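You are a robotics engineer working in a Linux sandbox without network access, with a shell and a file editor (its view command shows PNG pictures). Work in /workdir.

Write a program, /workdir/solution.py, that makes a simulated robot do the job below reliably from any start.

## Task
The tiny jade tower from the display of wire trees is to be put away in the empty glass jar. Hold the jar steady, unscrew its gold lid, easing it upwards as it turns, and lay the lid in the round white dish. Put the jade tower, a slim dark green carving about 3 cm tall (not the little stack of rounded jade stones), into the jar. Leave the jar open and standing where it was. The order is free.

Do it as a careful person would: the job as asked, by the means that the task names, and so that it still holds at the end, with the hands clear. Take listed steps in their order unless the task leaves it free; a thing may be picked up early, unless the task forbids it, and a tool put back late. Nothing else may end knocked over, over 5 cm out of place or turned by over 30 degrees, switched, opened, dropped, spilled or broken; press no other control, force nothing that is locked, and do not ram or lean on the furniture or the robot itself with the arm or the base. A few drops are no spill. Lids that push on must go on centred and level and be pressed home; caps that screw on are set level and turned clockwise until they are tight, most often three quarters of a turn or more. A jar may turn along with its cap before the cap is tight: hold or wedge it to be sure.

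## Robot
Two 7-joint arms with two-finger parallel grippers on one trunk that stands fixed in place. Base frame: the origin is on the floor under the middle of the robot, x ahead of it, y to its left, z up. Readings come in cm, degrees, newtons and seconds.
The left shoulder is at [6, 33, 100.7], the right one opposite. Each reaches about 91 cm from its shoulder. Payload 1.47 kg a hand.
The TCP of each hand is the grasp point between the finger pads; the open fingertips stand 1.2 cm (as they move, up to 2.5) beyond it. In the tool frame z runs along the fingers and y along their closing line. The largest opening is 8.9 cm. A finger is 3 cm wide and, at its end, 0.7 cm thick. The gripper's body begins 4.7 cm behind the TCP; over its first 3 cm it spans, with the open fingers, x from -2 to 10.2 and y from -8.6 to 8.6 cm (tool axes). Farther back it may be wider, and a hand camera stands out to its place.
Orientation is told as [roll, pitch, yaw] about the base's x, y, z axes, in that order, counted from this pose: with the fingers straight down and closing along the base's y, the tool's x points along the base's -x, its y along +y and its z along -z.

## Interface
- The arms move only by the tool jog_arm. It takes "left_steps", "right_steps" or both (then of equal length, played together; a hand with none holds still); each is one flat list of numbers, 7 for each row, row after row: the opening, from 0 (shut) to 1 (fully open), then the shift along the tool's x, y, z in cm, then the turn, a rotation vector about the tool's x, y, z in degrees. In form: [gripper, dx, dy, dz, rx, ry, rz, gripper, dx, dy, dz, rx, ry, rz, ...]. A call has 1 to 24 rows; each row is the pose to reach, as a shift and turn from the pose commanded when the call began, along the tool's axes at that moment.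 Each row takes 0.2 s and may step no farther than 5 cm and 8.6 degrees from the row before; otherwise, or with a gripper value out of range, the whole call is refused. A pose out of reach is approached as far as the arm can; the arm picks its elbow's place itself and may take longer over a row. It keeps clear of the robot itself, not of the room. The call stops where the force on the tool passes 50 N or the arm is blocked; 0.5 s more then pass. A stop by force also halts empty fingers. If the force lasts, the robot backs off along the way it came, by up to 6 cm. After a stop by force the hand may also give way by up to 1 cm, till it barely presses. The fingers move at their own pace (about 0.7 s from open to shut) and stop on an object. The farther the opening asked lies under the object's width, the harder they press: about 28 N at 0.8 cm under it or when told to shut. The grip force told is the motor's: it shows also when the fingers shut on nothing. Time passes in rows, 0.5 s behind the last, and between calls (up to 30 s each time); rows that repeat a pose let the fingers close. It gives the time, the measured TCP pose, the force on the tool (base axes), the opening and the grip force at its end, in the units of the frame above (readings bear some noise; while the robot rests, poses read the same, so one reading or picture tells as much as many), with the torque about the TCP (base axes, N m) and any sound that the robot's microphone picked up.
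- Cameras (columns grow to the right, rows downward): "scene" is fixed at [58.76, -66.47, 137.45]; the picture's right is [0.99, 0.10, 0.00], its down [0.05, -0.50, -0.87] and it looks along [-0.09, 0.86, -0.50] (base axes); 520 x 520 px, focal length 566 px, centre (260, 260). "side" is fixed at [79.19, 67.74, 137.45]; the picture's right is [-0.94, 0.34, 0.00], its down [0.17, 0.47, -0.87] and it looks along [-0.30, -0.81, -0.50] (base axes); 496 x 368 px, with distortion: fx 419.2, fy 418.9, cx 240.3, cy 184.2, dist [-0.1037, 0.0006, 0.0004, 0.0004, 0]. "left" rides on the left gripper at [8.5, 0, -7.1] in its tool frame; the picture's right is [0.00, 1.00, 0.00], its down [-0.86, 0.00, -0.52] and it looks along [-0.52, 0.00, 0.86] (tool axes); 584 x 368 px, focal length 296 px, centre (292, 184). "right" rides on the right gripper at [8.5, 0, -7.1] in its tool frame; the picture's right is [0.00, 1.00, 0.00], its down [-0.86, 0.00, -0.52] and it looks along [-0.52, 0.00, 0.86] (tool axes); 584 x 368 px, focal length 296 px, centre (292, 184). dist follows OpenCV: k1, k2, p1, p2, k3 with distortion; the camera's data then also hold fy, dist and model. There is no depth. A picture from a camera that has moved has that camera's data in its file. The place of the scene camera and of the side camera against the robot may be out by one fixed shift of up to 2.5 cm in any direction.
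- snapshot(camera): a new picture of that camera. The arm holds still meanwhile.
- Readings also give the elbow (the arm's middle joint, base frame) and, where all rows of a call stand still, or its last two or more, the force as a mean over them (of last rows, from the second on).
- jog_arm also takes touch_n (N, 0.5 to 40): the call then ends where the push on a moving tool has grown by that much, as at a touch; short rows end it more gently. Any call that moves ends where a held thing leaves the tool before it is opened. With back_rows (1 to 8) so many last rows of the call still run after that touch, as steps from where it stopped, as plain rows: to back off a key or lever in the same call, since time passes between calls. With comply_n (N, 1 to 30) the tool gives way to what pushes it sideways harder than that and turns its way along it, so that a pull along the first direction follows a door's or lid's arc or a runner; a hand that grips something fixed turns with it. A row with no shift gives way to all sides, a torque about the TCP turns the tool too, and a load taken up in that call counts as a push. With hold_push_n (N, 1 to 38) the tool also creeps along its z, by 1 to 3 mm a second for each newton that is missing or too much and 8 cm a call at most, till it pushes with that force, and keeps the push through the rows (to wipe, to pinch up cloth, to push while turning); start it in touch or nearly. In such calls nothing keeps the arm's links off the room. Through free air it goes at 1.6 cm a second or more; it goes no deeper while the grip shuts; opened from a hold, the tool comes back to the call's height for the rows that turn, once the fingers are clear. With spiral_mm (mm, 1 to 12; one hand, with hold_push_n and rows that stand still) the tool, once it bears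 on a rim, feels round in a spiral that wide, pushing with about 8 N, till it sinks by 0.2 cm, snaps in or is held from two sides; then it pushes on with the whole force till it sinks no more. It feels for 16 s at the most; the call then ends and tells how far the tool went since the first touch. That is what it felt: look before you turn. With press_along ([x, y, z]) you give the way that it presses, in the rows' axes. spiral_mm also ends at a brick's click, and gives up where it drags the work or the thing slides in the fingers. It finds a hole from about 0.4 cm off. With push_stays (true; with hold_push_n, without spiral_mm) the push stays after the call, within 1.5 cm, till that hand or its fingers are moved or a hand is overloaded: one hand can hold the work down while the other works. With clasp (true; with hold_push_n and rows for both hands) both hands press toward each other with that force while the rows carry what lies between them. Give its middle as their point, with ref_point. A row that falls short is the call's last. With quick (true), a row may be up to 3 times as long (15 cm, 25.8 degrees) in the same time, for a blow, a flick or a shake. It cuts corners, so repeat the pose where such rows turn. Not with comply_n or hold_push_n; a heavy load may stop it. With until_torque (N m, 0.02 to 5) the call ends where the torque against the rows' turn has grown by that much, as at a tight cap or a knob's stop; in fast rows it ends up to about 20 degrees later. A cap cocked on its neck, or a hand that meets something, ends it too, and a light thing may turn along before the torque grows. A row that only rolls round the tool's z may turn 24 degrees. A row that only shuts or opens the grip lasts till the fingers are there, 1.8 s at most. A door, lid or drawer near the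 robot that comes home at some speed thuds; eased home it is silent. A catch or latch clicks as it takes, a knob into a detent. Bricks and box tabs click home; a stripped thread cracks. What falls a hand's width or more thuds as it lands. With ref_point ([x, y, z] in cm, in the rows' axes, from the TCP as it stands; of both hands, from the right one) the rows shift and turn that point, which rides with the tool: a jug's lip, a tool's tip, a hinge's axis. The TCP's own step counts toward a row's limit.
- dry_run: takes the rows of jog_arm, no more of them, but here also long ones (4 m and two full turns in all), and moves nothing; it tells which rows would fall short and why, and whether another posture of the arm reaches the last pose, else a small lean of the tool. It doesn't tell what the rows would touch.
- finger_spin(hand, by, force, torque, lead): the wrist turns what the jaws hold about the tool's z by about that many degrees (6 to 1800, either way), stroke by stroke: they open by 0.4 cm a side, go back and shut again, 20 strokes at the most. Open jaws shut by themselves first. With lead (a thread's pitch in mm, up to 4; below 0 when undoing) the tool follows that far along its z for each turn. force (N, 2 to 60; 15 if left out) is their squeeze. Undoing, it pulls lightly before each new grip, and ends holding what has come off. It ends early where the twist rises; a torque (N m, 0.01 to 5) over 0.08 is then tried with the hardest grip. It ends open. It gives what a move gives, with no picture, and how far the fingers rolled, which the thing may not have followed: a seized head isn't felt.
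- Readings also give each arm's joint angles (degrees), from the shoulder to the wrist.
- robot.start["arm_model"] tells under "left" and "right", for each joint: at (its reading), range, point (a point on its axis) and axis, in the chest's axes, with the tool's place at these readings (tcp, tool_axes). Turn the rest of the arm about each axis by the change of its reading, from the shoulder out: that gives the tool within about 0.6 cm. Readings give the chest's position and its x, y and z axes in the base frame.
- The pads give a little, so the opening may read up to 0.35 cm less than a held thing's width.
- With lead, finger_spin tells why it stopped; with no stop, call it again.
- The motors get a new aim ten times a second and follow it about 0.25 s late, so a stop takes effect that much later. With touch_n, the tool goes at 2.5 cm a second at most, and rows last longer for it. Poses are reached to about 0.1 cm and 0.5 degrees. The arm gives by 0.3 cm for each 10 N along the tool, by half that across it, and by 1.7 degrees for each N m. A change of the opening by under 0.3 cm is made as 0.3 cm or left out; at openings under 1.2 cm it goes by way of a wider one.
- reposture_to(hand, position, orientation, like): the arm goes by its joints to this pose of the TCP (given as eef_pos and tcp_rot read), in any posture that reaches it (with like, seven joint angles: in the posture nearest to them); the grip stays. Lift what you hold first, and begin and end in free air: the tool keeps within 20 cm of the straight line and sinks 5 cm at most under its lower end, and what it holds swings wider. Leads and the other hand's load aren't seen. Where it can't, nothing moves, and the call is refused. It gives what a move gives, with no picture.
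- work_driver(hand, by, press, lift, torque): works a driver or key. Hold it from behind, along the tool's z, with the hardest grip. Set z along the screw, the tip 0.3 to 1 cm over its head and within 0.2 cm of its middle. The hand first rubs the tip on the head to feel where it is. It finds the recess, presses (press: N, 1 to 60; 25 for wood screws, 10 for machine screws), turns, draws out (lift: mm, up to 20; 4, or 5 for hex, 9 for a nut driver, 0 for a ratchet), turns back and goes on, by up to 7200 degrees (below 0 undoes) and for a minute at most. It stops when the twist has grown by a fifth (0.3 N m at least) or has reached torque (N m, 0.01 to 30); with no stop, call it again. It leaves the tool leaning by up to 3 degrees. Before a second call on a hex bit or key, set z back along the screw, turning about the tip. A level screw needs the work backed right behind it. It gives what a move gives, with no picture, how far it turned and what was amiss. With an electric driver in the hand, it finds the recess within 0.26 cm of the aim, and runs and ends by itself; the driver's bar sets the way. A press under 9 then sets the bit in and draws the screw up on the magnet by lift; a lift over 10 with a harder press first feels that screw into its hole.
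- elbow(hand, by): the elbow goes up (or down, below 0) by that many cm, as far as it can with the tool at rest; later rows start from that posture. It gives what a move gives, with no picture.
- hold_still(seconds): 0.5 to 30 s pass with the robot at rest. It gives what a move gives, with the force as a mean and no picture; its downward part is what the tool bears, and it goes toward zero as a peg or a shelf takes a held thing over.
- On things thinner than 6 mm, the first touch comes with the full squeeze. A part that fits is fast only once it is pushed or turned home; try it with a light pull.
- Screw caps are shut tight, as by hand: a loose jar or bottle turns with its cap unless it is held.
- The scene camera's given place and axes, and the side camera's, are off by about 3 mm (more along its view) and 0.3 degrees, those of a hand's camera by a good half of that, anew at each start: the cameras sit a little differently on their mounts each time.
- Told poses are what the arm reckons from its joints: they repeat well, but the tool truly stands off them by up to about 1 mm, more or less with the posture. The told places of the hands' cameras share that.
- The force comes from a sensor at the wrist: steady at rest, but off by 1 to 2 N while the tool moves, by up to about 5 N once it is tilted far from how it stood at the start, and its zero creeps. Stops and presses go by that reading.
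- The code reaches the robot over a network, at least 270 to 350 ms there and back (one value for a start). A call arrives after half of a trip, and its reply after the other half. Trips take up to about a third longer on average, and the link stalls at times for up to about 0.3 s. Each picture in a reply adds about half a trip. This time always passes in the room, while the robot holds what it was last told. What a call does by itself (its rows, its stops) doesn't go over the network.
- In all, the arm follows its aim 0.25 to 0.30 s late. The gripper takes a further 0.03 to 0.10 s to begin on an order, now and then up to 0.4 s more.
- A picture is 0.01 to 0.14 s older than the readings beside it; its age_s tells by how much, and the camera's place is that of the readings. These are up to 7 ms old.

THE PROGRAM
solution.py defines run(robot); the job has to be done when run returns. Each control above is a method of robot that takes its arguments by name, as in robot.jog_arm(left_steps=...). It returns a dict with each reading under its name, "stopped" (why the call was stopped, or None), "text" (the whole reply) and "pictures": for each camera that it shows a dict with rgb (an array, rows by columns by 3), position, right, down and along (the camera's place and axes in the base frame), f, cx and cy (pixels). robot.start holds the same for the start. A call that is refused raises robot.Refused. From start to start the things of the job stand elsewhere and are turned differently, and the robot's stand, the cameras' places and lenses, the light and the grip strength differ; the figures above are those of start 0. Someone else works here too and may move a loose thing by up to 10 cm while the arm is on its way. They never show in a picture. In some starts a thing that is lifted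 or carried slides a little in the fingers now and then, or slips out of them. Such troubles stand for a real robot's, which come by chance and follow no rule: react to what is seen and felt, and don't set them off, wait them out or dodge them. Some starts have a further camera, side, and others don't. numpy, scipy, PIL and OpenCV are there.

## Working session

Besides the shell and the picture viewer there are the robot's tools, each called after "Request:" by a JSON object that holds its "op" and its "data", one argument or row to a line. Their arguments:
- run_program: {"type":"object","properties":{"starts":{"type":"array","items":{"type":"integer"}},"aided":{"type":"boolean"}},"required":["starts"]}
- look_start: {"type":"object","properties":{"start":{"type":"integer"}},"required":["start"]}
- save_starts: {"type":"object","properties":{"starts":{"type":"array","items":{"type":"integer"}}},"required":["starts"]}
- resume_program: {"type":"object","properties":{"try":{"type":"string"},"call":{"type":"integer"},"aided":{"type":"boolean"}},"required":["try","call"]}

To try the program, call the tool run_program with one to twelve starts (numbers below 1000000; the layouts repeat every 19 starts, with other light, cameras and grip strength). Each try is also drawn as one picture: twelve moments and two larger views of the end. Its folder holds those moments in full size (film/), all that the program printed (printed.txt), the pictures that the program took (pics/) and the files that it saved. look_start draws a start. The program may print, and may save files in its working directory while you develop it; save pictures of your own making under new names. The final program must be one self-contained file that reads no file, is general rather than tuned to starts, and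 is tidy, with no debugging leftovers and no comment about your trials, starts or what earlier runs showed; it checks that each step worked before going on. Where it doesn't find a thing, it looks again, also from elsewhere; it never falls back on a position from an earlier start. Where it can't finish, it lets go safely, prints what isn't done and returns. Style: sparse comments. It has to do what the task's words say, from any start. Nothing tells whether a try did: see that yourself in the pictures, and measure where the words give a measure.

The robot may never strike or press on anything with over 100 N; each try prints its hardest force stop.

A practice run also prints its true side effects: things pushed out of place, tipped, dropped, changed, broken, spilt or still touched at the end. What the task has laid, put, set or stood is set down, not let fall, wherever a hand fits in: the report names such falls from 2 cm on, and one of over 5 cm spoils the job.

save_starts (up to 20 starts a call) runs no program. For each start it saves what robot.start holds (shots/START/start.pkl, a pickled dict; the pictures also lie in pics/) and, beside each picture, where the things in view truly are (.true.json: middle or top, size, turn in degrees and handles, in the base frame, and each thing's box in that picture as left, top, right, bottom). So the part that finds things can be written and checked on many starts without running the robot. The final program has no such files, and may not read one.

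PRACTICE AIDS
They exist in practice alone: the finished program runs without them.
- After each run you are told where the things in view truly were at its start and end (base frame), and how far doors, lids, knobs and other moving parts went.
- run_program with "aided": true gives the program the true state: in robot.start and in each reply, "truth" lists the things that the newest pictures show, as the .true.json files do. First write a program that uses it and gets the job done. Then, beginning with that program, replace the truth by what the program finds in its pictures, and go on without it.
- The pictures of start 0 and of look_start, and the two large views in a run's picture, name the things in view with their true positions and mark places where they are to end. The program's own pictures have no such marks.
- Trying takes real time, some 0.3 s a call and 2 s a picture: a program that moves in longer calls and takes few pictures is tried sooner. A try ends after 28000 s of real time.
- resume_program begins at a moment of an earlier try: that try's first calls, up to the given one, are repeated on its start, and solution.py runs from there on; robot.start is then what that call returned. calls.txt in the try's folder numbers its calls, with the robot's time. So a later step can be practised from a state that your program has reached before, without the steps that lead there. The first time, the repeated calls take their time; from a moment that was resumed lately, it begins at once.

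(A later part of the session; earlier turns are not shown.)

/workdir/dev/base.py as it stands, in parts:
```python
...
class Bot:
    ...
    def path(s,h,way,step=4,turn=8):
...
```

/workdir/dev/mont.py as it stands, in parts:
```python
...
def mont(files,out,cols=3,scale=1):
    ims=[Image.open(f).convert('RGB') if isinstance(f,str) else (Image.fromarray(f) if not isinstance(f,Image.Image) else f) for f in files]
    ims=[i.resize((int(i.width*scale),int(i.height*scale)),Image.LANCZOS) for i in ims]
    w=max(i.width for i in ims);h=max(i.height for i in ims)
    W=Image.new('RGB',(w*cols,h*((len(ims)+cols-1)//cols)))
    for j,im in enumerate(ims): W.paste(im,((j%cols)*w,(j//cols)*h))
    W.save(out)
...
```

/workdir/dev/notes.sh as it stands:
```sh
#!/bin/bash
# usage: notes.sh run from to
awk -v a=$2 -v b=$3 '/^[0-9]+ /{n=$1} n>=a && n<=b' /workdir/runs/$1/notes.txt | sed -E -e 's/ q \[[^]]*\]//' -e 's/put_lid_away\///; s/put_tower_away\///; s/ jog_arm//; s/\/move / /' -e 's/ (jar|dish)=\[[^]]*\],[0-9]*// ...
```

Request:
{"op": "run_program", "data": {
  "starts": [20,23,26,29,32,37],
  "aided": true
}}

```text
start 20: the program ran to its end; ended at 166 s after 92 calls; force stops 0; side effects: none; picture: runs/014_start20/film.png
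truly, at the start (base frame, cm): empty bead jar middle [46.9, 26.9, 82.6], turned -99.0 degrees; bead dish middle [56.5, 45.0, 80.6], turned -114.0 degrees; jade carving middle [77.0, -5.8, 85.4], turned -90.0 degrees; lid of the empty bead jar middle [46.9, 26.9, 86.9], turned -99.0 degrees; bead lavender pot middle [75.7, 2.3, 83.3], turned -90.0 degrees; white pitted pebble middle [76.8, -5.9, 82.2], turned -90.0 degrees; amber chip tree middle [79.4, 8.1, 86.2], turned -90.0 degrees; garnet chip tree middle [76.2, 15.9, 82.1], turned -90.0 degrees; coiled wire willow middle [79.7, -7.9, 90.3], turned -90.0 degrees
truly, at the end (base frame, cm): empty bead jar middle [46.6, 26.8, 82.6], turned -98.0 degrees; bead dish middle [56.5, 44.9, 80.6], turned -114.0 degrees; lid of the empty bead jar middle [56.5, 44.9, 79.4], turned 178.0 degrees; trailing bead plant middle [75.3, 55.3, 83.7], turned -90.0 degrees; flat copper tree middle [75.8, 43.9, 82.1], turned -90.0 degrees; white pitted pebble middle [76.8, -5.9, 82.2], turned -90.0 degrees; lacy copper tree middle [80.1, 66.1, 84.6], turned -90.0 degrees; coiled wire willow middle [79.7, -7.9, 90.3], turned -90.0 degrees; mixed chip tree middle [86.0, 53.3, 84.3], turned -90.0 degrees; little copper tree middle [76.1, 34.6, 82.0], turned -90.0 degrees; bead lavender pot middle [75.7, 2.3, 83.3], turned -90.0 degrees
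INJECT shift jar [-4.53  2.8   0.  ]
INJECT shift dish [-0.03 -8.75  0.  ]
INJECT shift open jar [ 7.62 -1.5   0.  ]
Done: the lid is in the dish and the tower in the jar.

start 23: the program ran to its end; ended at 207 s after 112 calls; force stops 0; side effects: none; picture: runs/014_start23/film.png
truly, at the start (base frame, cm): empty bead jar middle [56.3, 12.3, 82.6], turned 141.0 degrees; bead dish middle [45.6, 32.4, 80.6], turned 132.0 degrees; jade carving middle [77.0, -5.8, 85.4], turned -90.0 degrees; lid of the empty bead jar middle [56.3, 12.3, 86.9], turned 141.0 degrees
truly, at the end (base frame, cm): empty bead jar middle [56.2, 12.4, 82.6], turned 143.0 degrees; bead dish middle [45.5, 32.4, 80.6], turned 132.0 degrees; jade carving middle [56.6, 11.5, 79.0], turned -63.0 degrees; lid of the empty bead jar middle [45.5, 32.4, 79.4], turned 56.0 degrees; trailing bead plant middle [75.3, 55.3, 83.7], turned -90.0 degrees; flat copper tree middle [75.8, 43.9, 82.1], turned -90.0 degrees; white pitted pebble middle [76.8, -5.9, 82.2], turned -90.0 degrees; lacy copper tree middle [80.1, 66.1, 84.6], turned -90.0 degrees; coiled wire willow middle [79.7, -7.9, 90.3], turned -90.0 degrees; mixed chip tree middle [86.0, 53.3, 84.3], turned -90.0 degrees; little copper tree middle [76.1, 34.6, 82.0], turned -90.0 degrees; bead lavender pot middle [75.7, 2.3, 83.3], turned -90.0 degrees
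INJECT shift jar [ 6.42 -1.94  0.  ]
INJECT shift dish [0.3  9.13 0.  ]
INJECT shift open jar [ 1.58 -8.36  0.  ]
Problem: the right hand lost what it held.
Done: the lid is in the dish and the tower in the jar.

start 26: the program ran to its end; ended at 379 s after 241 calls; force stops 0; side effects: none; picture: runs/014_start26/film.png
truly, at the start (base frame, cm): empty bead jar middle [41.3, 14.8, 82.6], turned 112.0 degrees; bead dish middle [55.6, 33.2, 80.6], turned -49.0 degrees; jade carving middle [77.0, -5.8, 85.4], turned -90.0 degrees; lid of the empty bead jar middle [41.3, 14.8, 86.9], turned 112.0 degrees; white pitted pebble middle [76.8, -5.9, 82.2], turned -90.0 degrees; bead lavender pot middle [75.7, 2.3, 83.3], turned -90.0 degrees; coiled wire willow middle [79.7, -7.9, 90.3], turned -90.0 degrees; amber chip tree middle [79.4, 8.1, 86.2], turned -90.0 degrees; small bead plant middle [74.2, 26.4, 81.5], turned -90.0 degrees
truly, at the end (base frame, cm): empty bead jar middle [41.4, 14.9, 82.6], turned 112.0 degrees; bead dish middle [55.5, 33.2, 80.6], turned -49.0 degrees; jade carving middle [53.8, -0.2, 79.6], turned 44.0 degrees; lid of the empty bead jar middle [55.4, 33.2, 79.4], turned 32.0 degrees; trailing bead plant middle [75.3, 55.3, 83.7], turned -90.0 degrees; flat copper tree middle [75.8, 43.9, 82.1], turned -90.0 degrees; white pitted pebble middle [76.8, -5.9, 82.2], turned -90.0 degrees; lacy copper tree middle [80.1, 66.1, 84.6], turned -90.0 degrees; coiled wire willow middle [79.7, -7.9, 90.3], turned -90.0 degrees; mixed chip tree middle [86.0, 53.3, 84.3], turned -90.0 degrees; little copper tree middle [76.1, 34.6, 82.0], turned -90.0 degrees; bead lavender pot middle [75.7, 2.3, 83.3], turned -90.0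 degrees
INJECT shift jar [-5.64  6.2   0.  ]
INJECT shift dish [-6.11  4.04  0.  ]
INJECT shift open jar [ 7.88 -1.85  0.  ]
Problem: the open jar was not found.
Problem: the open jar was not found.
Problem: the open jar was not found.
Problem: the open jar was not found.
Problem: the open jar was not found.
Not done: the tower is not in the jar.

start 29: the program ran to its end; ended at 292 s after 167 calls; force stops 0; side effects: jade tower on the floor; jade tower was dropped, not set down; picture: runs/014_start29/film.png
truly, at the start (base frame, cm): empty bead jar middle [41.3, 21.5, 82.6], turned -100.0 degrees; bead dish middle [47.2, 43.9, 80.6], turned -147.0 degrees; jade carving middle [77.0, -10.8, 85.4], turned -90.0 degrees; lid of the empty bead jar middle [41.3, 21.5, 86.9], turned -100.0 degrees; bead lavender pot middle [75.7, -2.7, 83.3], turned -90.0 degrees; white pitted pebble middle [76.8, -10.9, 82.2], turned -90.0 degrees; amber chip tree middle [79.4, 3.1, 86.2], turned -90.0 degrees; garnet chip tree middle [76.2, 10.9, 82.1], turned -90.0 degrees; coiled wire willow middle [79.7, -12.9, 90.3], turned -90.0 degrees
truly, at the end (base frame, cm): empty bead jar middle [41.3, 21.6, 82.6], turned -101.0 degrees; bead dish middle [47.1, 43.9, 80.6], turned -147.0 degrees; jade carving middle [-0.6, -37.7, 0.6], turned -57.0 degrees; lid of the empty bead jar middle [47.1, 43.9, 79.4], turned 179.0 degrees; trailing bead plant middle [75.3, 50.3, 83.7], turned -90.0 degrees; white pitted pebble middle [76.8, -10.9, 82.2], turned -90.0 degrees; lacy copper tree middle [80.1, 61.1, 84.6], turned -90.0 degrees; flat copper tree middle [75.8, 38.9, 82.1], turned -90.0 degrees; coiled wire willow middle [79.7, -12.9, 90.3],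 turned -90.0 degrees; bead lavender pot middle [75.7, -2.7, 83.3], turned -90.0 degrees; mixed chip tree middle [86.0, 48.3, 84.3], turned -90.0 degrees
INJECT shift jar [ 5.09 -5.19  0.  ]
INJECT shift dish [6.65 3.9  0.  ]
INJECT shift open jar [2.23 9.32 0.  ]
Problem: the open jar was not found.
Problem: the right arm cannot reach its aim.
Problem: the right hand lost what it held.
Problem: the open jar was not found.
Problem: the right arm cannot reach its aim.
Problem: the right hand lost what it held.
Problem: there is no clear way to the tower.
Problem: there is no clear way to the tower.
Problem: there is no clear way to the tower.
Not done: the tower is not in the jar.

start 32: the program ran to its end; ended at 164 s after 88 calls; force stops 0; side effects: none; picture: runs/014_start32/film.png
truly, at the start (base frame, cm): empty bead jar middle [63.6, 15.6, 82.6], turned -138.0 degrees; bead dish middle [50.8, 27.8, 80.6], turned 1.0 degrees; jade carving middle [82.0, -0.8, 85.4], turned -90.0 degrees; lid of the empty bead jar middle [63.6, 15.6, 86.9], turned -138.0 degrees
truly, at the end (base frame, cm): empty bead jar middle [63.5, 15.8, 82.6], turned -139.0 degrees; bead dish middle [50.6, 27.7, 80.6], turned 1.0 degrees; jade carving middle [62.4, 16.6, 80.0], turned -78.0 degrees; lid of the empty bead jar middle [50.6, 27.7, 79.4], turned 143.0 degrees; trailing bead plant middle [80.3, 60.3, 83.7], turned -90.0 degrees; flat copper tree middle [80.8, 48.9, 82.1], turned -90.0 degrees
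INJECT shift jar [ 1.55 -6.21  0.  ]
INJECT shift dish [-1.98 -5.72  0.  ]
INJECT shift open jar [-3.19 -5.79  0.  ]
Done: the lid is in the dish and the tower in the jar.

start 37: the program ran to its end; ended at 49 s after 16 calls; force stops 0; side effects: none; picture: runs/014_start37/film.png
truly, at the start (base frame, cm): empty bead jar middle [47.6, -13.1, 82.6], turned -150.0 degrees; bead dish middle [45.4, 27.8, 80.6], turned 141.0 degrees; jade carving middle [77.0, -10.8, 85.4], turned -90.0 degrees; lid of the empty bead jar middle [47.6, -13.1, 86.9], turned -150.0 degrees
truly, at the end (base frame, cm): empty bead jar middle [47.6, -13.1, 82.6], turned -150.0 degrees; bead dish middle [45.4, 27.8, 80.6], turned 141.0 degrees; jade carving middle [77.0, -10.8, 85.4], turned -90.0 degrees; lid of the empty bead jar middle [47.6, -13.1, 86.9], turned -150.0 degrees; trailing bead plant middle [75.3, 50.3, 83.7], turned -90.0 degrees; white pitted pebble middle [76.8, -10.9, 82.2], turned -90.0 degrees; lacy copper tree middle [80.1, 61.1, 84.6], turned -90.0 degrees; flat copper tree middle [75.8, 38.9, 82.1], turned -90.0 degrees; coiled wire willow middle [79.7, -12.9, 90.3], turned -90.0 degrees; bead lavender pot middle [75.7, -2.7, 83.3], turned -90.0 degrees; mixed chip tree middle [86.0, 48.3, 84.3], turned -90.0 degrees
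INJECT shift jar [-8.75 -2.01  0.  ]
Problem: there is no clear way to the jar.
Problem: there is no clear way to the jar.
Problem: there is no clear way to the jar.
Problem: there is no clear way to the jar.
Problem: there is no clear way to the jar.
Not done: the jar is not open; the lid is not in the dish; the tower is not in the jar.
```

```bash
cd /workdir; n=$(grep -n "drop_tower" runs/014_start26/notes.txt | head -1 | cut -d: -f2 | cut -d' ' -f1); dev/notes.sh 014_start26 $((n-1)) $((n+45)) 150 | cut -c1-150 | sed -e 's/approach\/approach/app/; s/ lid=.*//' | head -75
```

```text
78 t=136.1 pick_tower/back_off/rise r [69.11, -5.8, 93.25] [0.2, -32.9, 0.1] gap 1.28 F [0.0, -0.5, -0.3] 
79 t=139.2 drop_tower/app/travel r [48.28, 12.57, 95.32] [-0.1, -32.9, 26.7] gap 1.28 F [0.2, -0.8, -0.3] 
80 t=139.2 snapshot drop_tower/app right  tower=[49.2, 13.0, 93.1],1
      match: open jar 0.18 [41.64 14.95 86.  ]
81 t=139.2 snapshot drop_tower/app/search right  tower=[49.2, 13.0, 93.1],1
      match: open jar 0.17 [41.7  14.95 86.  ]
82 t=139.2 snapshot drop_tower/app/search scene  tower=[49.2, 13.0, 93.1],1
83 t=139.2 snapshot drop_tower/app/search side  tower=[49.2, 13.0, 93.1],1
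      match: open jar 0.26 [40.55 15.8  86.  ]
      match: open jar 0.27 [42.6  16.95 86.  ]
84 t=143.1 drop_tower/app/search r [47.97, -1.97, 104.91] [-0.1, -32.8, 26.8] gap 1.28 F [0.1, -0.5, -0.7] 
85 t=143.1 snapshot drop_tower/app/search right  tower=[48.9, -1.6, 102.8],1
      match: open jar 0.21 [ 70.8 -11.3  86. ]
86 t=145.5 drop_tower/app/search r [48.04, 11.96, 105.08] [-0.1, -32.9, 26.8] gap 1.28 F [0.0, -0.8, -0.1] 
87 t=145.5 snapshot drop_tower/app/search right  tower=[49.0, 12.4, 102.9],1
      match: open jar 0.18 [74.65 -3.4  86.  ]
88 t=148.3 drop_tower/app/search r [47.9, -15.91, 105.0] [-0.1, -33.0, 26.8] gap 1.28 F [0.2, -0.1, -0.2] 
89 t=148.3 snapshot drop_tower/app/search right  tower=[48.9, -15.5, 102.7],1
      match: open jar 0.09 [ 67.35 -21.95  86.  ]
90 t=151.4 drop_tower/app/search r [56.01, -2.15, 105.0] [-0.1, -33.0, 26.8] gap 1.28 F [0.1, -0.6, -0.1] 
91 t=151.4 snapshot drop_tower/app/search right  tower=[56.9, -1.7, 102.7],1
      match: open jar 0.14 [ 73.3 -11.4  86. ]
92 t=153.6 drop_tower/app/search r [56.13, 11.93, 105.05] [0.1, -32.9, 26.2] gap 1.28 F [0.2, -0.8, 0.4] 
93 t=153.6 snapshot drop_tower/app/search right  tower=[57.0, 12.5, 102.7],1
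      match: open jar 0.17 [75.7 -2.2 86. ]
94 t=157.2 drop_tower/app/search r [56.07, -15.75, 105.11] [-0.4, -32.6, 27.0] gap 1.28 F [0.5, -0.6, -0.1] 
95 t=157.2 snapshot drop_tower/app/search right  tower=[57.0, -15.3, 102.9],1
      match: open jar 0.09 [73.85 -6.85 86.  ]
96 t=160.1 withdraw/free/set_down/travel r [52.94, -0.7, 105.03] [-0.3, -33.0, 26.9] gap 1.28 F [0.0, -0.4, -0.2] 
97 t=162.1 withdraw/free/set_down r [52.81, -0.57, 84.29] [-0.3, -32.6, 26.9] gap 1.28 F [-0.3, -0.6, -0.4] 
98 t=165.1 withdraw/free/set_down r [52.86, -0.47, 81.87] [-0.3, -32.5, 27.0] gap 1.28 F [0.0, -0.9, 0.1] STOP 11 the force on the tool change
99 t=166.5 withdraw/free/set_down/release/set_fingers r [52.86, -0.47, 81.87] [-0.3, -32.5, 27.0] gap 2.23 F [-0.1, -0.5, -0.2] 
100 t=168.9 withdraw/back_off/rise r [52.83, -0.48, 94.98] [-0.3, -32.5, 27.0] gap 2.23 F [0.2, -0.4, -0.3] 
101 t=170.9 withdraw/park/travel r [45.96, -19.89, 106.04] [0.0, -14.9, -4.9] gap 8.87 F [-0.3, 0.0, -0.3] 
102 t=172.9 find_tower/views_of/travel r [46.61, -7.83, 94.85] [-0.1, -9.8, 20.4] gap 8.87 F [0.2, 0.0, 0.3] 
103 t=172.9 snapshot find_tower/views_of right  tower=[53.7, -0.1, 79.6],0
104 t=175.0 find_tower/views_of/travel r [43.95, 3.93, 95.1] [-0.1, -10.1, 4.6] gap 8.87 F [0.3, 0.0, 0.1] 
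105 t=175.0 snapshot find_tower/views_of right  tower=[53.7, -0.1, 79.6],0
      find: True [54.06  0.05 79.56] [0. 0. 1.]
106 t=177.2 pick_tower/app/travel r [45.85, -0.03, 91.28] [0.4, -33.1, -0.2] gap 3.01 F [0.1, -0.1, -0.4] 
107 t=177.2 snapshot pick_tower/app right  tower=[53.7, -0.1, 79.6],0
      sight: True
108 t=182.2 pick_tower/app r [49.42, 0.03, 82.3] [-0.3, -33.2, 0.1] gap 3.01 F [0.0, -0.3, 0.1] 
109 t=182.2 snapshot pick_tower/app right  tower=[53.7, -0.1, 79.6],0
      sight: True
110 t=185.3 pick_tower r [52.88, 0.09, 81.82] [0.2, -32.9, -0.2] gap 3.01 F [0.1, -0.7, -0.4] 
111 t=186.9 pick_tower/grasp/set_fingers r [52.89, 0.06, 81.82] [0.2, -32.9, -0.2] gap 1.28 F [0.1, -0.7, -0.5] 
112 t=187.9 pick_tower r [52.88, -0.0, 82.41] [0.2, -32.9, -0.3] gap 1.28 F [-0.1, -0.7, -0.9] 
113 t=189.3 pick_tower/back_off/rise r [52.82, 0.02, 93.31] [-0.1, -32.8, -0.1] gap 1.24 F [-0.2, -0.4, -0.4] 
114 t=191.1 drop_tower/app/travel r [48.2, 12.61, 95.27] [0.0, -33.1, 27.0] gap 1.24 F [0.3, -1.0, -0.5] 
115 t=191.1 snapshot drop_tower/app right  tower=[49.0, 13.0, 93.0],0
      match: open jar 0.19 [41.64 14.95 86.  ]
116 t=191.1 snapshot drop_tower/app/search right  tower=[49.0, 13.0, 93.0],0
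      match: open jar 0.18 [41.65 14.95 86.  ]
117 t=191.1 snapshot drop_tower/app/search scene  tower=[49.0, 13.0, 93.0],0
118 t=191.1 snapshot drop_tower/app/search side  tower=[49.0, 13.0, 93.0],0
      match: open jar 0.26 [40.55 15.8  86.  ]
      match: open jar 0.27 [42.55 16.95 86.  ]
119 t=195.2 drop_tower/app/search r [48.03, -1.94, 104.96] [-0.2, -33.1, 27.0] gap 1.24 F [0.0, -0.6, -0.7] 
120 t=195.2 snapshot drop_tower/app/search right  tower=[48.8, -1.6, 102.8],0
      match: open jar 0.21 [ 70.8 -11.3  86. ]
121 t=198.2 drop_tower/app/search r [47.97, 11.91, 105.12] [-0.1, -33.1, 27.0] gap 1.24 F [0.1, -0.6, -0.4] 
122 t=198.2 snapshot drop_tower/app/search right  tower=[48.7, 12.3, 102.9],0
      match: open jar 0.18 [74.6 -3.4 86. ]
123 t=201.3 drop_tower/app/search r [48.09, -15.99, 104.98] [0.2, -33.0, 27.1] gap 1.24 F [0.2, -1.0, -0.6] 
124 t=201.3 snapshot drop_tower/app/search right  tower=[48.9, -15.6, 102.7],0
      match: open jar 0.09 [ 67.4 -22.   86. ]
```

```bash
cd /workdir; n=$(grep -n "drop_tower" runs/014_start29/notes.txt | head -1 | cut -d: -f2 | cut -d' ' -f1); dev/notes.sh 014_start29 $((n-1)) $((n+95)) 175 | sed -e 's/approach\/approach/app/; s/ lid=.*//; s/ F \[[^]]*\]//' | head -125
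```

```text
73 t=134.0 pick_tower/back_off/rise r [68.76, -10.67, 93.25] [0.2, -32.8, 0.0] gap 1.27 
74 t=137.6 drop_tower/app/travel r [42.68, 30.08, 95.24] [-0.4, -33.2, 39.6] gap 1.27 
75 t=137.6 snapshot drop_tower/app right  tower=[43.7, 30.9, 93.1],1
      match: open jar 0.17 [42.97 40.48 86.  ]
76 t=139.3 drop_tower/app/back_off/rise r [42.73, 30.06, 95.42] [-0.2, -33.2, 39.6] gap 1.27 
77 t=139.3 snapshot drop_tower/app/search right  tower=[43.7, 30.9, 93.2],1
      match: open jar 0.15 [42.9 40.6 86. ]
78 t=139.3 snapshot drop_tower/app/search scene  tower=[43.7, 30.9, 93.2],1
79 t=139.3 snapshot drop_tower/app/search side  tower=[43.7, 30.9, 93.2],1
      match: open jar 0.47 [41.55 21.45 86.  ]
      match: open jar 0.23 [46.5  49.35 86.  ]
80 t=144.1 drop_tower/app/search r [47.98, -2.0, 104.85] [-0.2, -33.2, 39.5] gap 1.27 
81 t=144.1 snapshot drop_tower/app/search right  tower=[48.9, -1.2, 102.7],1
      match: open jar 0.44 [41.25 21.5  86.  ]
82 t=146.4 drop_tower/app/search r [48.07, 12.07, 105.05] [-0.3, -33.2, 39.5] gap 1.27 
83 t=146.4 snapshot drop_tower/app/search right  tower=[49.0, 12.9, 102.8],1
      match: open jar 0.08 [41.25 21.45 86.  ]
84 t=149.7 drop_tower/app/search r [48.01, -16.09, 104.87] [-0.2, -33.2, 39.5] gap 1.27 
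85 t=149.7 snapshot drop_tower/app/search right  tower=[49.0, -15.2, 102.7],1
      match: open jar 0.11 [41.25 21.4  86.  ]
86 t=152.3 drop_tower/app/search r [55.92, -1.89, 105.15] [-0.3, -33.2, 39.6] gap 1.27 
87 t=152.3 snapshot drop_tower/app/search right  tower=[56.9, -1.1, 103.0],1
      match: open jar 0.06 [71.4 17.3 86. ]
88 t=154.6 drop_tower/app/search r [56.06, 12.0, 105.02] [-0.1, -33.2, 39.9] gap 1.27 
89 t=154.6 snapshot drop_tower/app/search right  tower=[56.8, 12.8, 102.8],0
      match: open jar 0.09 [49.15 38.05 86.  ]
90 t=157.7 drop_tower/app/search r [55.78, -16.04, 104.91] [-0.2, -33.1, 39.6] gap 1.27 
91 t=157.7 snapshot drop_tower/app/search right  tower=[56.8, -15.3, 102.7],0
      match: open jar 0.04 [72.45 55.85 86.  ]
92 t=160.7 withdraw/park/travel r [46.06, -19.98, 106.02] [0.4, -15.0, -5.3] gap 8.88 
93 t=162.2 find_tower/views_of/travel r [46.42, -21.56, 95.01] [-0.2, -9.8, 5.1] gap 8.88 
94 t=162.2 snapshot find_tower/views_of right  tower=[53.3, -14.3, 78.6],91
95 t=165.2 find_tower/views_of/travel r [47.21, -9.69, 94.93] [0.2, -10.2, -11.3] gap 8.88 
96 t=165.2 snapshot find_tower/views_of right  tower=[53.3, -14.3, 78.6],91
      find: True [ 53.32 -14.29  78.74] [-0.91  0.42  0.  ]
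97 t=171.8 pick_tower/app/travel r [52.26, -13.42, 97.0] [3.6, 2.6, -170.4] gap 2.76 
98 t=174.6 pick_tower/app/travel r [53.28, -14.13, 93.55] [0.2, 0.0, 154.9] gap 2.76 
99 t=174.6 snapshot pick_tower/app right  tower=[53.3, -14.3, 78.6],91
      sight: True
100 t=179.8 pick_tower/app r [53.28, -14.3, 83.96] [-0.1, 0.2, 155.0] gap 2.76 
101 t=179.8 snapshot pick_tower/app right  tower=[53.3, -14.3, 78.6],91
      sight: True
102 t=182.5 pick_tower/take_flat r [53.31, -14.29, 81.22] [-0.1, 0.2, 155.0] gap 2.76 
103 t=184.6 pick_tower/take_flat r [53.36, -14.28, 80.51] [0.0, -0.2, 155.0] gap 2.76 STOP 6 the force on the tool change
104 t=185.7 pick_tower/take_flat r [53.36, -14.23, 80.7] [0.0, -0.2, 155.0] gap 2.76 
105 t=187.3 pick_tower/take_flat/grasp/set_fingers r [53.37, -14.26, 80.7] [0.0, -0.2, 155.0] gap 1.2 
106 t=189.6 pick_tower/take_flat r [53.38, -14.3, 93.73] [0.0, -0.2, 155.0] gap 1.2 
107 t=195.3 drop_tower/app/travel r [43.94, 10.72, 97.06] [19.5, -13.3, -50.5] gap 1.2 
108 t=199.6 drop_tower/app/travel r [42.66, 30.03, 94.46] [-0.1, -32.9, 39.6] gap 1.2 
109 t=199.6 snapshot drop_tower/app right  tower=[43.6, 30.8, 92.7],59
      match: open jar 0.16 [42.87 40.23 86.  ]
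110 t=201.2 drop_tower/app/back_off/rise r [42.74, 30.12, 94.71] [-0.1, -32.9, 39.6] gap 1.2 
111 t=201.2 snapshot drop_tower/app/search right  tower=[43.7, 30.9, 92.9],59
      match: open jar 0.19 [42.9  40.35 86.  ]
112 t=201.2 snapshot drop_tower/app/search scene  tower=[43.7, 30.9, 92.9],59
113 t=201.2 snapshot drop_tower/app/search side  tower=[43.7, 30.9, 92.9],59
      match: open jar 0.47 [41.55 21.45 86.  ]
      match: open jar 0.24 [46.4  49.25 86.  ]
114 t=206.6 drop_tower/app/search r [47.97, -1.95, 105.06] [-0.1, -32.9, 39.6] gap 1.2 
115 t=206.6 snapshot drop_tower/app/search right  tower=[48.9, -1.2, 103.3],59
      match: open jar 0.39 [41.25 21.45 86.  ]
116 t=208.9 drop_tower/app/search r [47.96, 11.97, 104.86] [-0.1, -32.9, 39.5] gap 1.2 
117 t=208.9 snapshot drop_tower/app/search right  tower=[48.9, 12.8, 103.1],59
      match: open jar 0.12 [41.25 21.45 86.  ]
118 t=211.9 drop_tower/app/search r [48.01, -16.08, 105.01] [-0.1, -32.9, 39.6] gap 1.2 
119 t=211.9 snapshot drop_tower/app/search right  tower=[49.0, -15.2, 103.3],59
      match: open jar 0.08 [46.15 33.8  86.  ]
120 t=214.6 drop_tower/app/search r [55.93, -1.83, 105.14] [-0.1, -33.0, 39.6] gap 1.2 
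121 t=214.6 snapshot drop_tower/app/search right  tower=[56.9, -1.1, 103.3],59
      match: open jar 0.05 [71.35 17.15 86.  ]
122 t=217.6 drop_tower/app/search r [56.04, 11.81, 104.93] [-0.1, -32.9, 39.6] gap 1.2 
123 t=217.6 snapshot drop_tower/app/search right  tower=[57.0, 12.5, 103.2],59
      match: open jar 0.07 [48.75 37.45 86.  ]
124 t=220.5 drop_tower/app/search r [56.06, -15.99, 105.02] [-0.1, -32.9, 39.7] gap 1.2 
125 t=220.5 snapshot drop_tower/app/search right  tower=[57.1, -15.3, 103.3],59
      match: open jar 0.04 [70.25 18.85 86.  ]
126 t=223.4 withdraw/park/travel r [45.97, -20.05, 106.04] [-0.1, -15.0, -5.2] gap 8.83 
127 t=225.0 find_tower/views_of/travel r [46.78, -21.49, 94.99] [-0.2, -9.9, 4.9] gap 8.83 
128 t=225.0 snapshot find_tower/views_of right  tower=[-0.6, -37.7, 0.6],92
129 t=228.0 find_tower/views_of/travel r [47.35, -9.47, 94.94] [-0.1, -10.0, -11.0] gap 8.83 
130 t=228.0 snapshot find_tower/views_of right  tower=[-0.6, -37.7, 0.6],92
      find: False [ 56.06 -15.99  78.  ] [-0.91  0.42  0.  ]
131 t=230.2 find_tower/views_of/travel r [53.54, -10.73, 95.05] [0.3, -10.1, 13.5] gap 8.83 
132 t=230.2 snapshot find_tower/views_of right  tower=[-0.6, -37.7, 0.6],92
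      find: False [ 56.06 -15.99  78.  ] [-0.91  0.42  0.  ]
133 t=232.4 find_tower/views_of/travel r [52.56, 1.04, 94.98] [-0.3, -10.0, -3.1] gap 8.83 
134 t=232.4 snapshot find_tower/views_of right  tower=[-0.6, -37.7, 0.6],92
      find: False [ 56.06 -15.99  78.  ] [-0.91  0.42  0.  ]
135 t=235.7 find_tower/views_of/travel r [40.61, -11.84, 94.92] [0.3, -10.0, 20.7] gap 8.83 
136 t=235.7 snapshot find_tower/views_of right  tower=[-0.6, -37.7, 0.6],92
      find: False [ 56.06 -15.99  78.  ] [-0.91  0.42  0.  ]
137 t=238.1 find_tower/views_of/travel r [37.93, -0.08, 95.07] [-0.1, -10.1, 4.7] gap 8.83 
138 t=238.1 snapshot find_tower/views_of right  tower=[-0.6, -37.7, 0.6],92
      find: False [ 56.06 -15.99  78.  ] [-0.91  0.42  0.  ]
139 t=240.5 find_tower/views_of/travel r [55.28, 5.51, 95.04] [0.0, -10.0, 26.0] gap 8.83 
140 t=240.5 snapshot find_tower/views_of right  tower=[-0.6, -37.7, 0.6],92
      find: False [ 56.06 -15.99  78.  ] [-0.91  0.42  0.  ]
141 t=242.6 find_tower/views_of/travel r [51.58, 16.97, 94.92] [0.2, -10.1, 9.8] gap 8.83 
142 t=242.6 snapshot find_tower/views_of right  tower=[-0.6, -37.7, 0.6],92
      find: False [ 56.06 -15.99  78.  ] [-0.91  0.42  0.  ]
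143 t=244.9 find_tower/views_of/travel r [41.57, 5.24, 95.06] [-0.1, -10.1, 28.4] gap 8.83 
144 t=244.9 snapshot find_tower/views_of right  tower=[-0.6, -37.7, 0.6],92
      find: False [ 56.06 -15.99  78.  ] [-0.91  0.42  0.  ]
145 t=247.2 find_tower/views_of/travel r [37.61, 16.57, 95.07] [-0.2, -9.8, 11.6] gap 8.83 
146 t=247.2 snapshot find_tower/views_of right  tower=[-0.6, -37.7, 0.6],92
      find: False [ 56.06 -15.99  78.  ] [-0.91  0.42  0.  ]
147 t=250.7 find_tower/views_of/make_way_for/park/travel r [46.09, -20.03, 105.83] [0.2, -14.8, -4.7] gap 8.83 
148 t=253.8 find_tower/views_of/travel l [51.43, 29.95, 95.0] [0.0, -9.7, -14.9] gap 8.88 
149 t=253.8 snapshot find_tower/views_of left  tower=[-0.6, -37.7, 0.6],92
      find: True [75.19 50.66 83.7 ] [-0.68 -0.68  0.26]
150 t=257.4 find_tower/views_of/travel l [65.43, 45.81, 95.89] [0.0, -20.1, -0.1] gap 8.88 
151 t=257.4 snapshot find_tower/views_of left  tower=[-0.6, -37.7, 0.6],92
152 t=260.4 find_tower/views_of/travel l [67.1, 57.77, 95.55] [-0.1, -20.2, -15.3] gap 8.88 
153 t=260.4 snapshot find_tower/views_of left  tower=[-0.6, -37.7, 0.6],92
      find: True [85.07 50.68 79.17] [-0.7  -0.06  0.71]
154 t=263.0 withdraw/back_off/rise l [66.99, 57.89, 97.03] [-0.1, -20.2, -15.3] gap 8.88 
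155 t=266.2 withdraw/park/travel l [47.95, 56.03, 106.11] [0.1, 0.1, -95.1] gap 8.88 
156 t=271.5 find_tower/views_of/travel l [75.24, 46.23, 94.91] [0.0, -9.7, -1.5] gap 8.88 
157 t=271.5 snapshot find_tower/views_of left  tower=[-0.6, -37.7, 0.6],92
158 t=274.0 find_tower/views_of/travel l [74.23, 58.53, 94.97] [0.0, -10.1, -17.3] gap 8.88 
159 t=274.0 snapshot find_tower/views_of left  tower=[-0.6, -37.7, 0.6],92
      find: True [75.1  50.42 79.57] [0.07 0.25 0.97]
160 t=275.9 withdraw/back_off/rise l [74.17, 58.49, 96.99] [0.1, -10.2, -17.3] gap 8.88 
161 t=279.1 withdraw/park/travel l [47.97, 56.02, 106.02] [0.2, -0.1, -94.7] gap 8.88 
162 t=282.6 find_tower/views_of/travel l [65.36, 45.73, 95.0] [-0.1, -9.9, -0.1] gap 8.88 
```

```bash
cd /workdir; cat dev/mont.py dev/data.py; cat > /tmp/v.py <<'E'
import sys,pickle; sys.path.insert(0,'/workdir/dev')
from main import *; from mont import mont
ims=[]
for run,want in (('014_start26',('80','82','83','85')),('014_start29',('75','81','83','78'))):
  for tag,cam,p,r in pickle.load(open(f'/workdir/runs/{run}/log.pkl','rb')):
    if tag.split()[0] in want: ims.append(cv2.resize(p['rgb'],(500,330)))
mont(ims,'/tmp/m.png',4,1)
E
python3 /tmp/v.py; dev/notes.sh 014_start23 74 100 150 | sed -e 's/approach\/approach/app/; s/ lid=.*//; s/ F \[[^]]*\]//' | head -30
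```

```text
import sys
from PIL import Image
def mont(files,out,cols=3,scale=1):
    ims=[Image.open(f).convert('RGB') if isinstance(f,str) else (Image.fromarray(f) if not isinstance(f,Image.Image) else f) for f in files]
    ims=[i.resize((int(i.width*scale),int(i.height*scale)),Image.LANCZOS) for i in ims]
    w=max(i.width for i in ims);h=max(i.height for i in ims)
    W=Image.new('RGB',(w*cols,h*((len(ims)+cols-1)//cols)))
    for j,im in enumerate(ims): W.paste(im,((j%cols)*w,(j//cols)*h))
    W.save(out)
if __name__=='__main__': mont(sys.argv[4:],sys.argv[1],int(sys.argv[2]),float(sys.argv[3]))
import pickle,glob,json,numpy as np
JAR,LID,DISH,TOW='empty bead jar','lid of the empty bead jar','bead dish','jade carving'
def logs(pattern='runs/009_*'):
    for d in sorted(glob.glob('/workdir/'+pattern),key=lambda s:(s.split('/')[-1][:3],int(s.split('start')[-1]))):
        try: L=pickle.load(open(d+'/log.pkl','rb'))
        except FileNotFoundError: continue
        K={}
        for tag,cam,p,r in L:
            now={t['name']:t for t in r.get('truth',[])}
            K.update(now)
            for k in('position','right','down','along'): p[k]=np.array(p[k],float)
            yield int(d.split('start')[-1]),tag,cam,p,r,dict(K)
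def shots():
    for i in range(19):
        s=pickle.load(open(f'/workdir/shots/{i}/start.pkl','rb')); K={}
        for f in glob.glob(f'/workdir/shots/{i}/pics/*.true.json'):
            for t in json.load(open(f))['things']: K[t['name']]=t
        yield i,s,K
74 t=129.9 pick_tower/back_off r [68.76, -5.78, 93.2] [0.1, -32.6, -0.1] gap 1.29 
75 t=130.9 pick_tower/back_off/rise r [68.78, -5.78, 93.29] [0.1, -32.7, -0.1] gap 1.29 
76 t=132.7 drop_tower/app/travel r [56.67, 3.58, 95.18] [-0.3, -33.2, 15.8] gap 0.0 STOP 4 the held thing left the too
77 t=135.2 withdraw/park/travel r [45.97, -20.0, 105.93] [0.1, -15.2, -4.9] gap 8.87 
78 t=137.8 tower_in_jar/overlook/app/travel r [63.29, 3.54, 95.81] [-0.3, 0.2, -5.2] gap 8.87 
79 t=137.8 snapshot tower_in_jar/overlook/app right  tower=[63.9, -1.3, 78.6],91
      match: open jar 0.39 [56.09 12.4  86.  ]
80 t=139.4 tower_in_jar/overlook/app/back_off/rise r [63.34, 3.51, 95.96] [-0.2, 0.1, -5.2] gap 8.87 
81 t=139.4 snapshot tower_in_jar/overlook/app/search right  tower=[63.9, -1.3, 78.6],91
      match: open jar 0.40 [56.1  12.35 86.  ]
82 t=139.4 snapshot tower_in_jar/overlook/app/search scene  tower=[63.9, -1.3, 78.6],91
83 t=139.4 snapshot tower_in_jar/overlook/app/search side  tower=[63.9, -1.3, 78.6],91
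      match: open jar 0.23 [63.05 14.05 86.  ]
      match: open jar 0.20 [56.3 12.  86. ]
84 t=143.9 tower_in_jar/overlook/app/search r [48.1, -2.02, 104.97] [-0.2, 0.1, -5.2] gap 8.87 
85 t=143.9 snapshot tower_in_jar/overlook/app/search right  tower=[63.9, -1.3, 78.6],91
      match: open jar 0.74 [56.2 12.4 86. ]
86 t=147.4 tower_in_jar/overlook/app/travel r [60.05, 8.43, 95.98] [0.0, 0.2, -45.1] gap 8.87 
87 t=147.4 snapshot tower_in_jar/overlook/app right  tower=[63.9, -1.3, 78.6],91
      match: open jar 0.79 [56.1 12.4 86. ]
      area 0.00
88 t=150.9 find_tower/views_of/travel r [49.29, -4.44, 94.96] [0.0, -10.3, 22.2] gap 8.87 
89 t=150.9 snapshot find_tower/views_of right  tower=[63.9, -1.3, 78.6],91
90 t=153.2 find_tower/views_of/travel r [46.64, 7.31, 95.0] [-0.2, -9.6, 5.8] gap 8.87 
91 t=153.2 snapshot find_tower/views_of right  tower=[63.9, -1.3, 78.6],91
      find: True [63.89 -1.2  78.61] [ 0.57 -0.82  0.  ]
92 t=157.3 pick_tower/app/travel r [63.85, -1.19, 93.55] [0.2, 0.0, -55.0] gap 2.75 
93 t=157.3 snapshot pick_tower/app right  tower=[63.9, -1.3, 78.6],91
      sight: True
94 t=162.5 pick_tower/app r [63.81, -1.22, 84.01] [0.2, 0.0, -55.0] gap 2.75 
```

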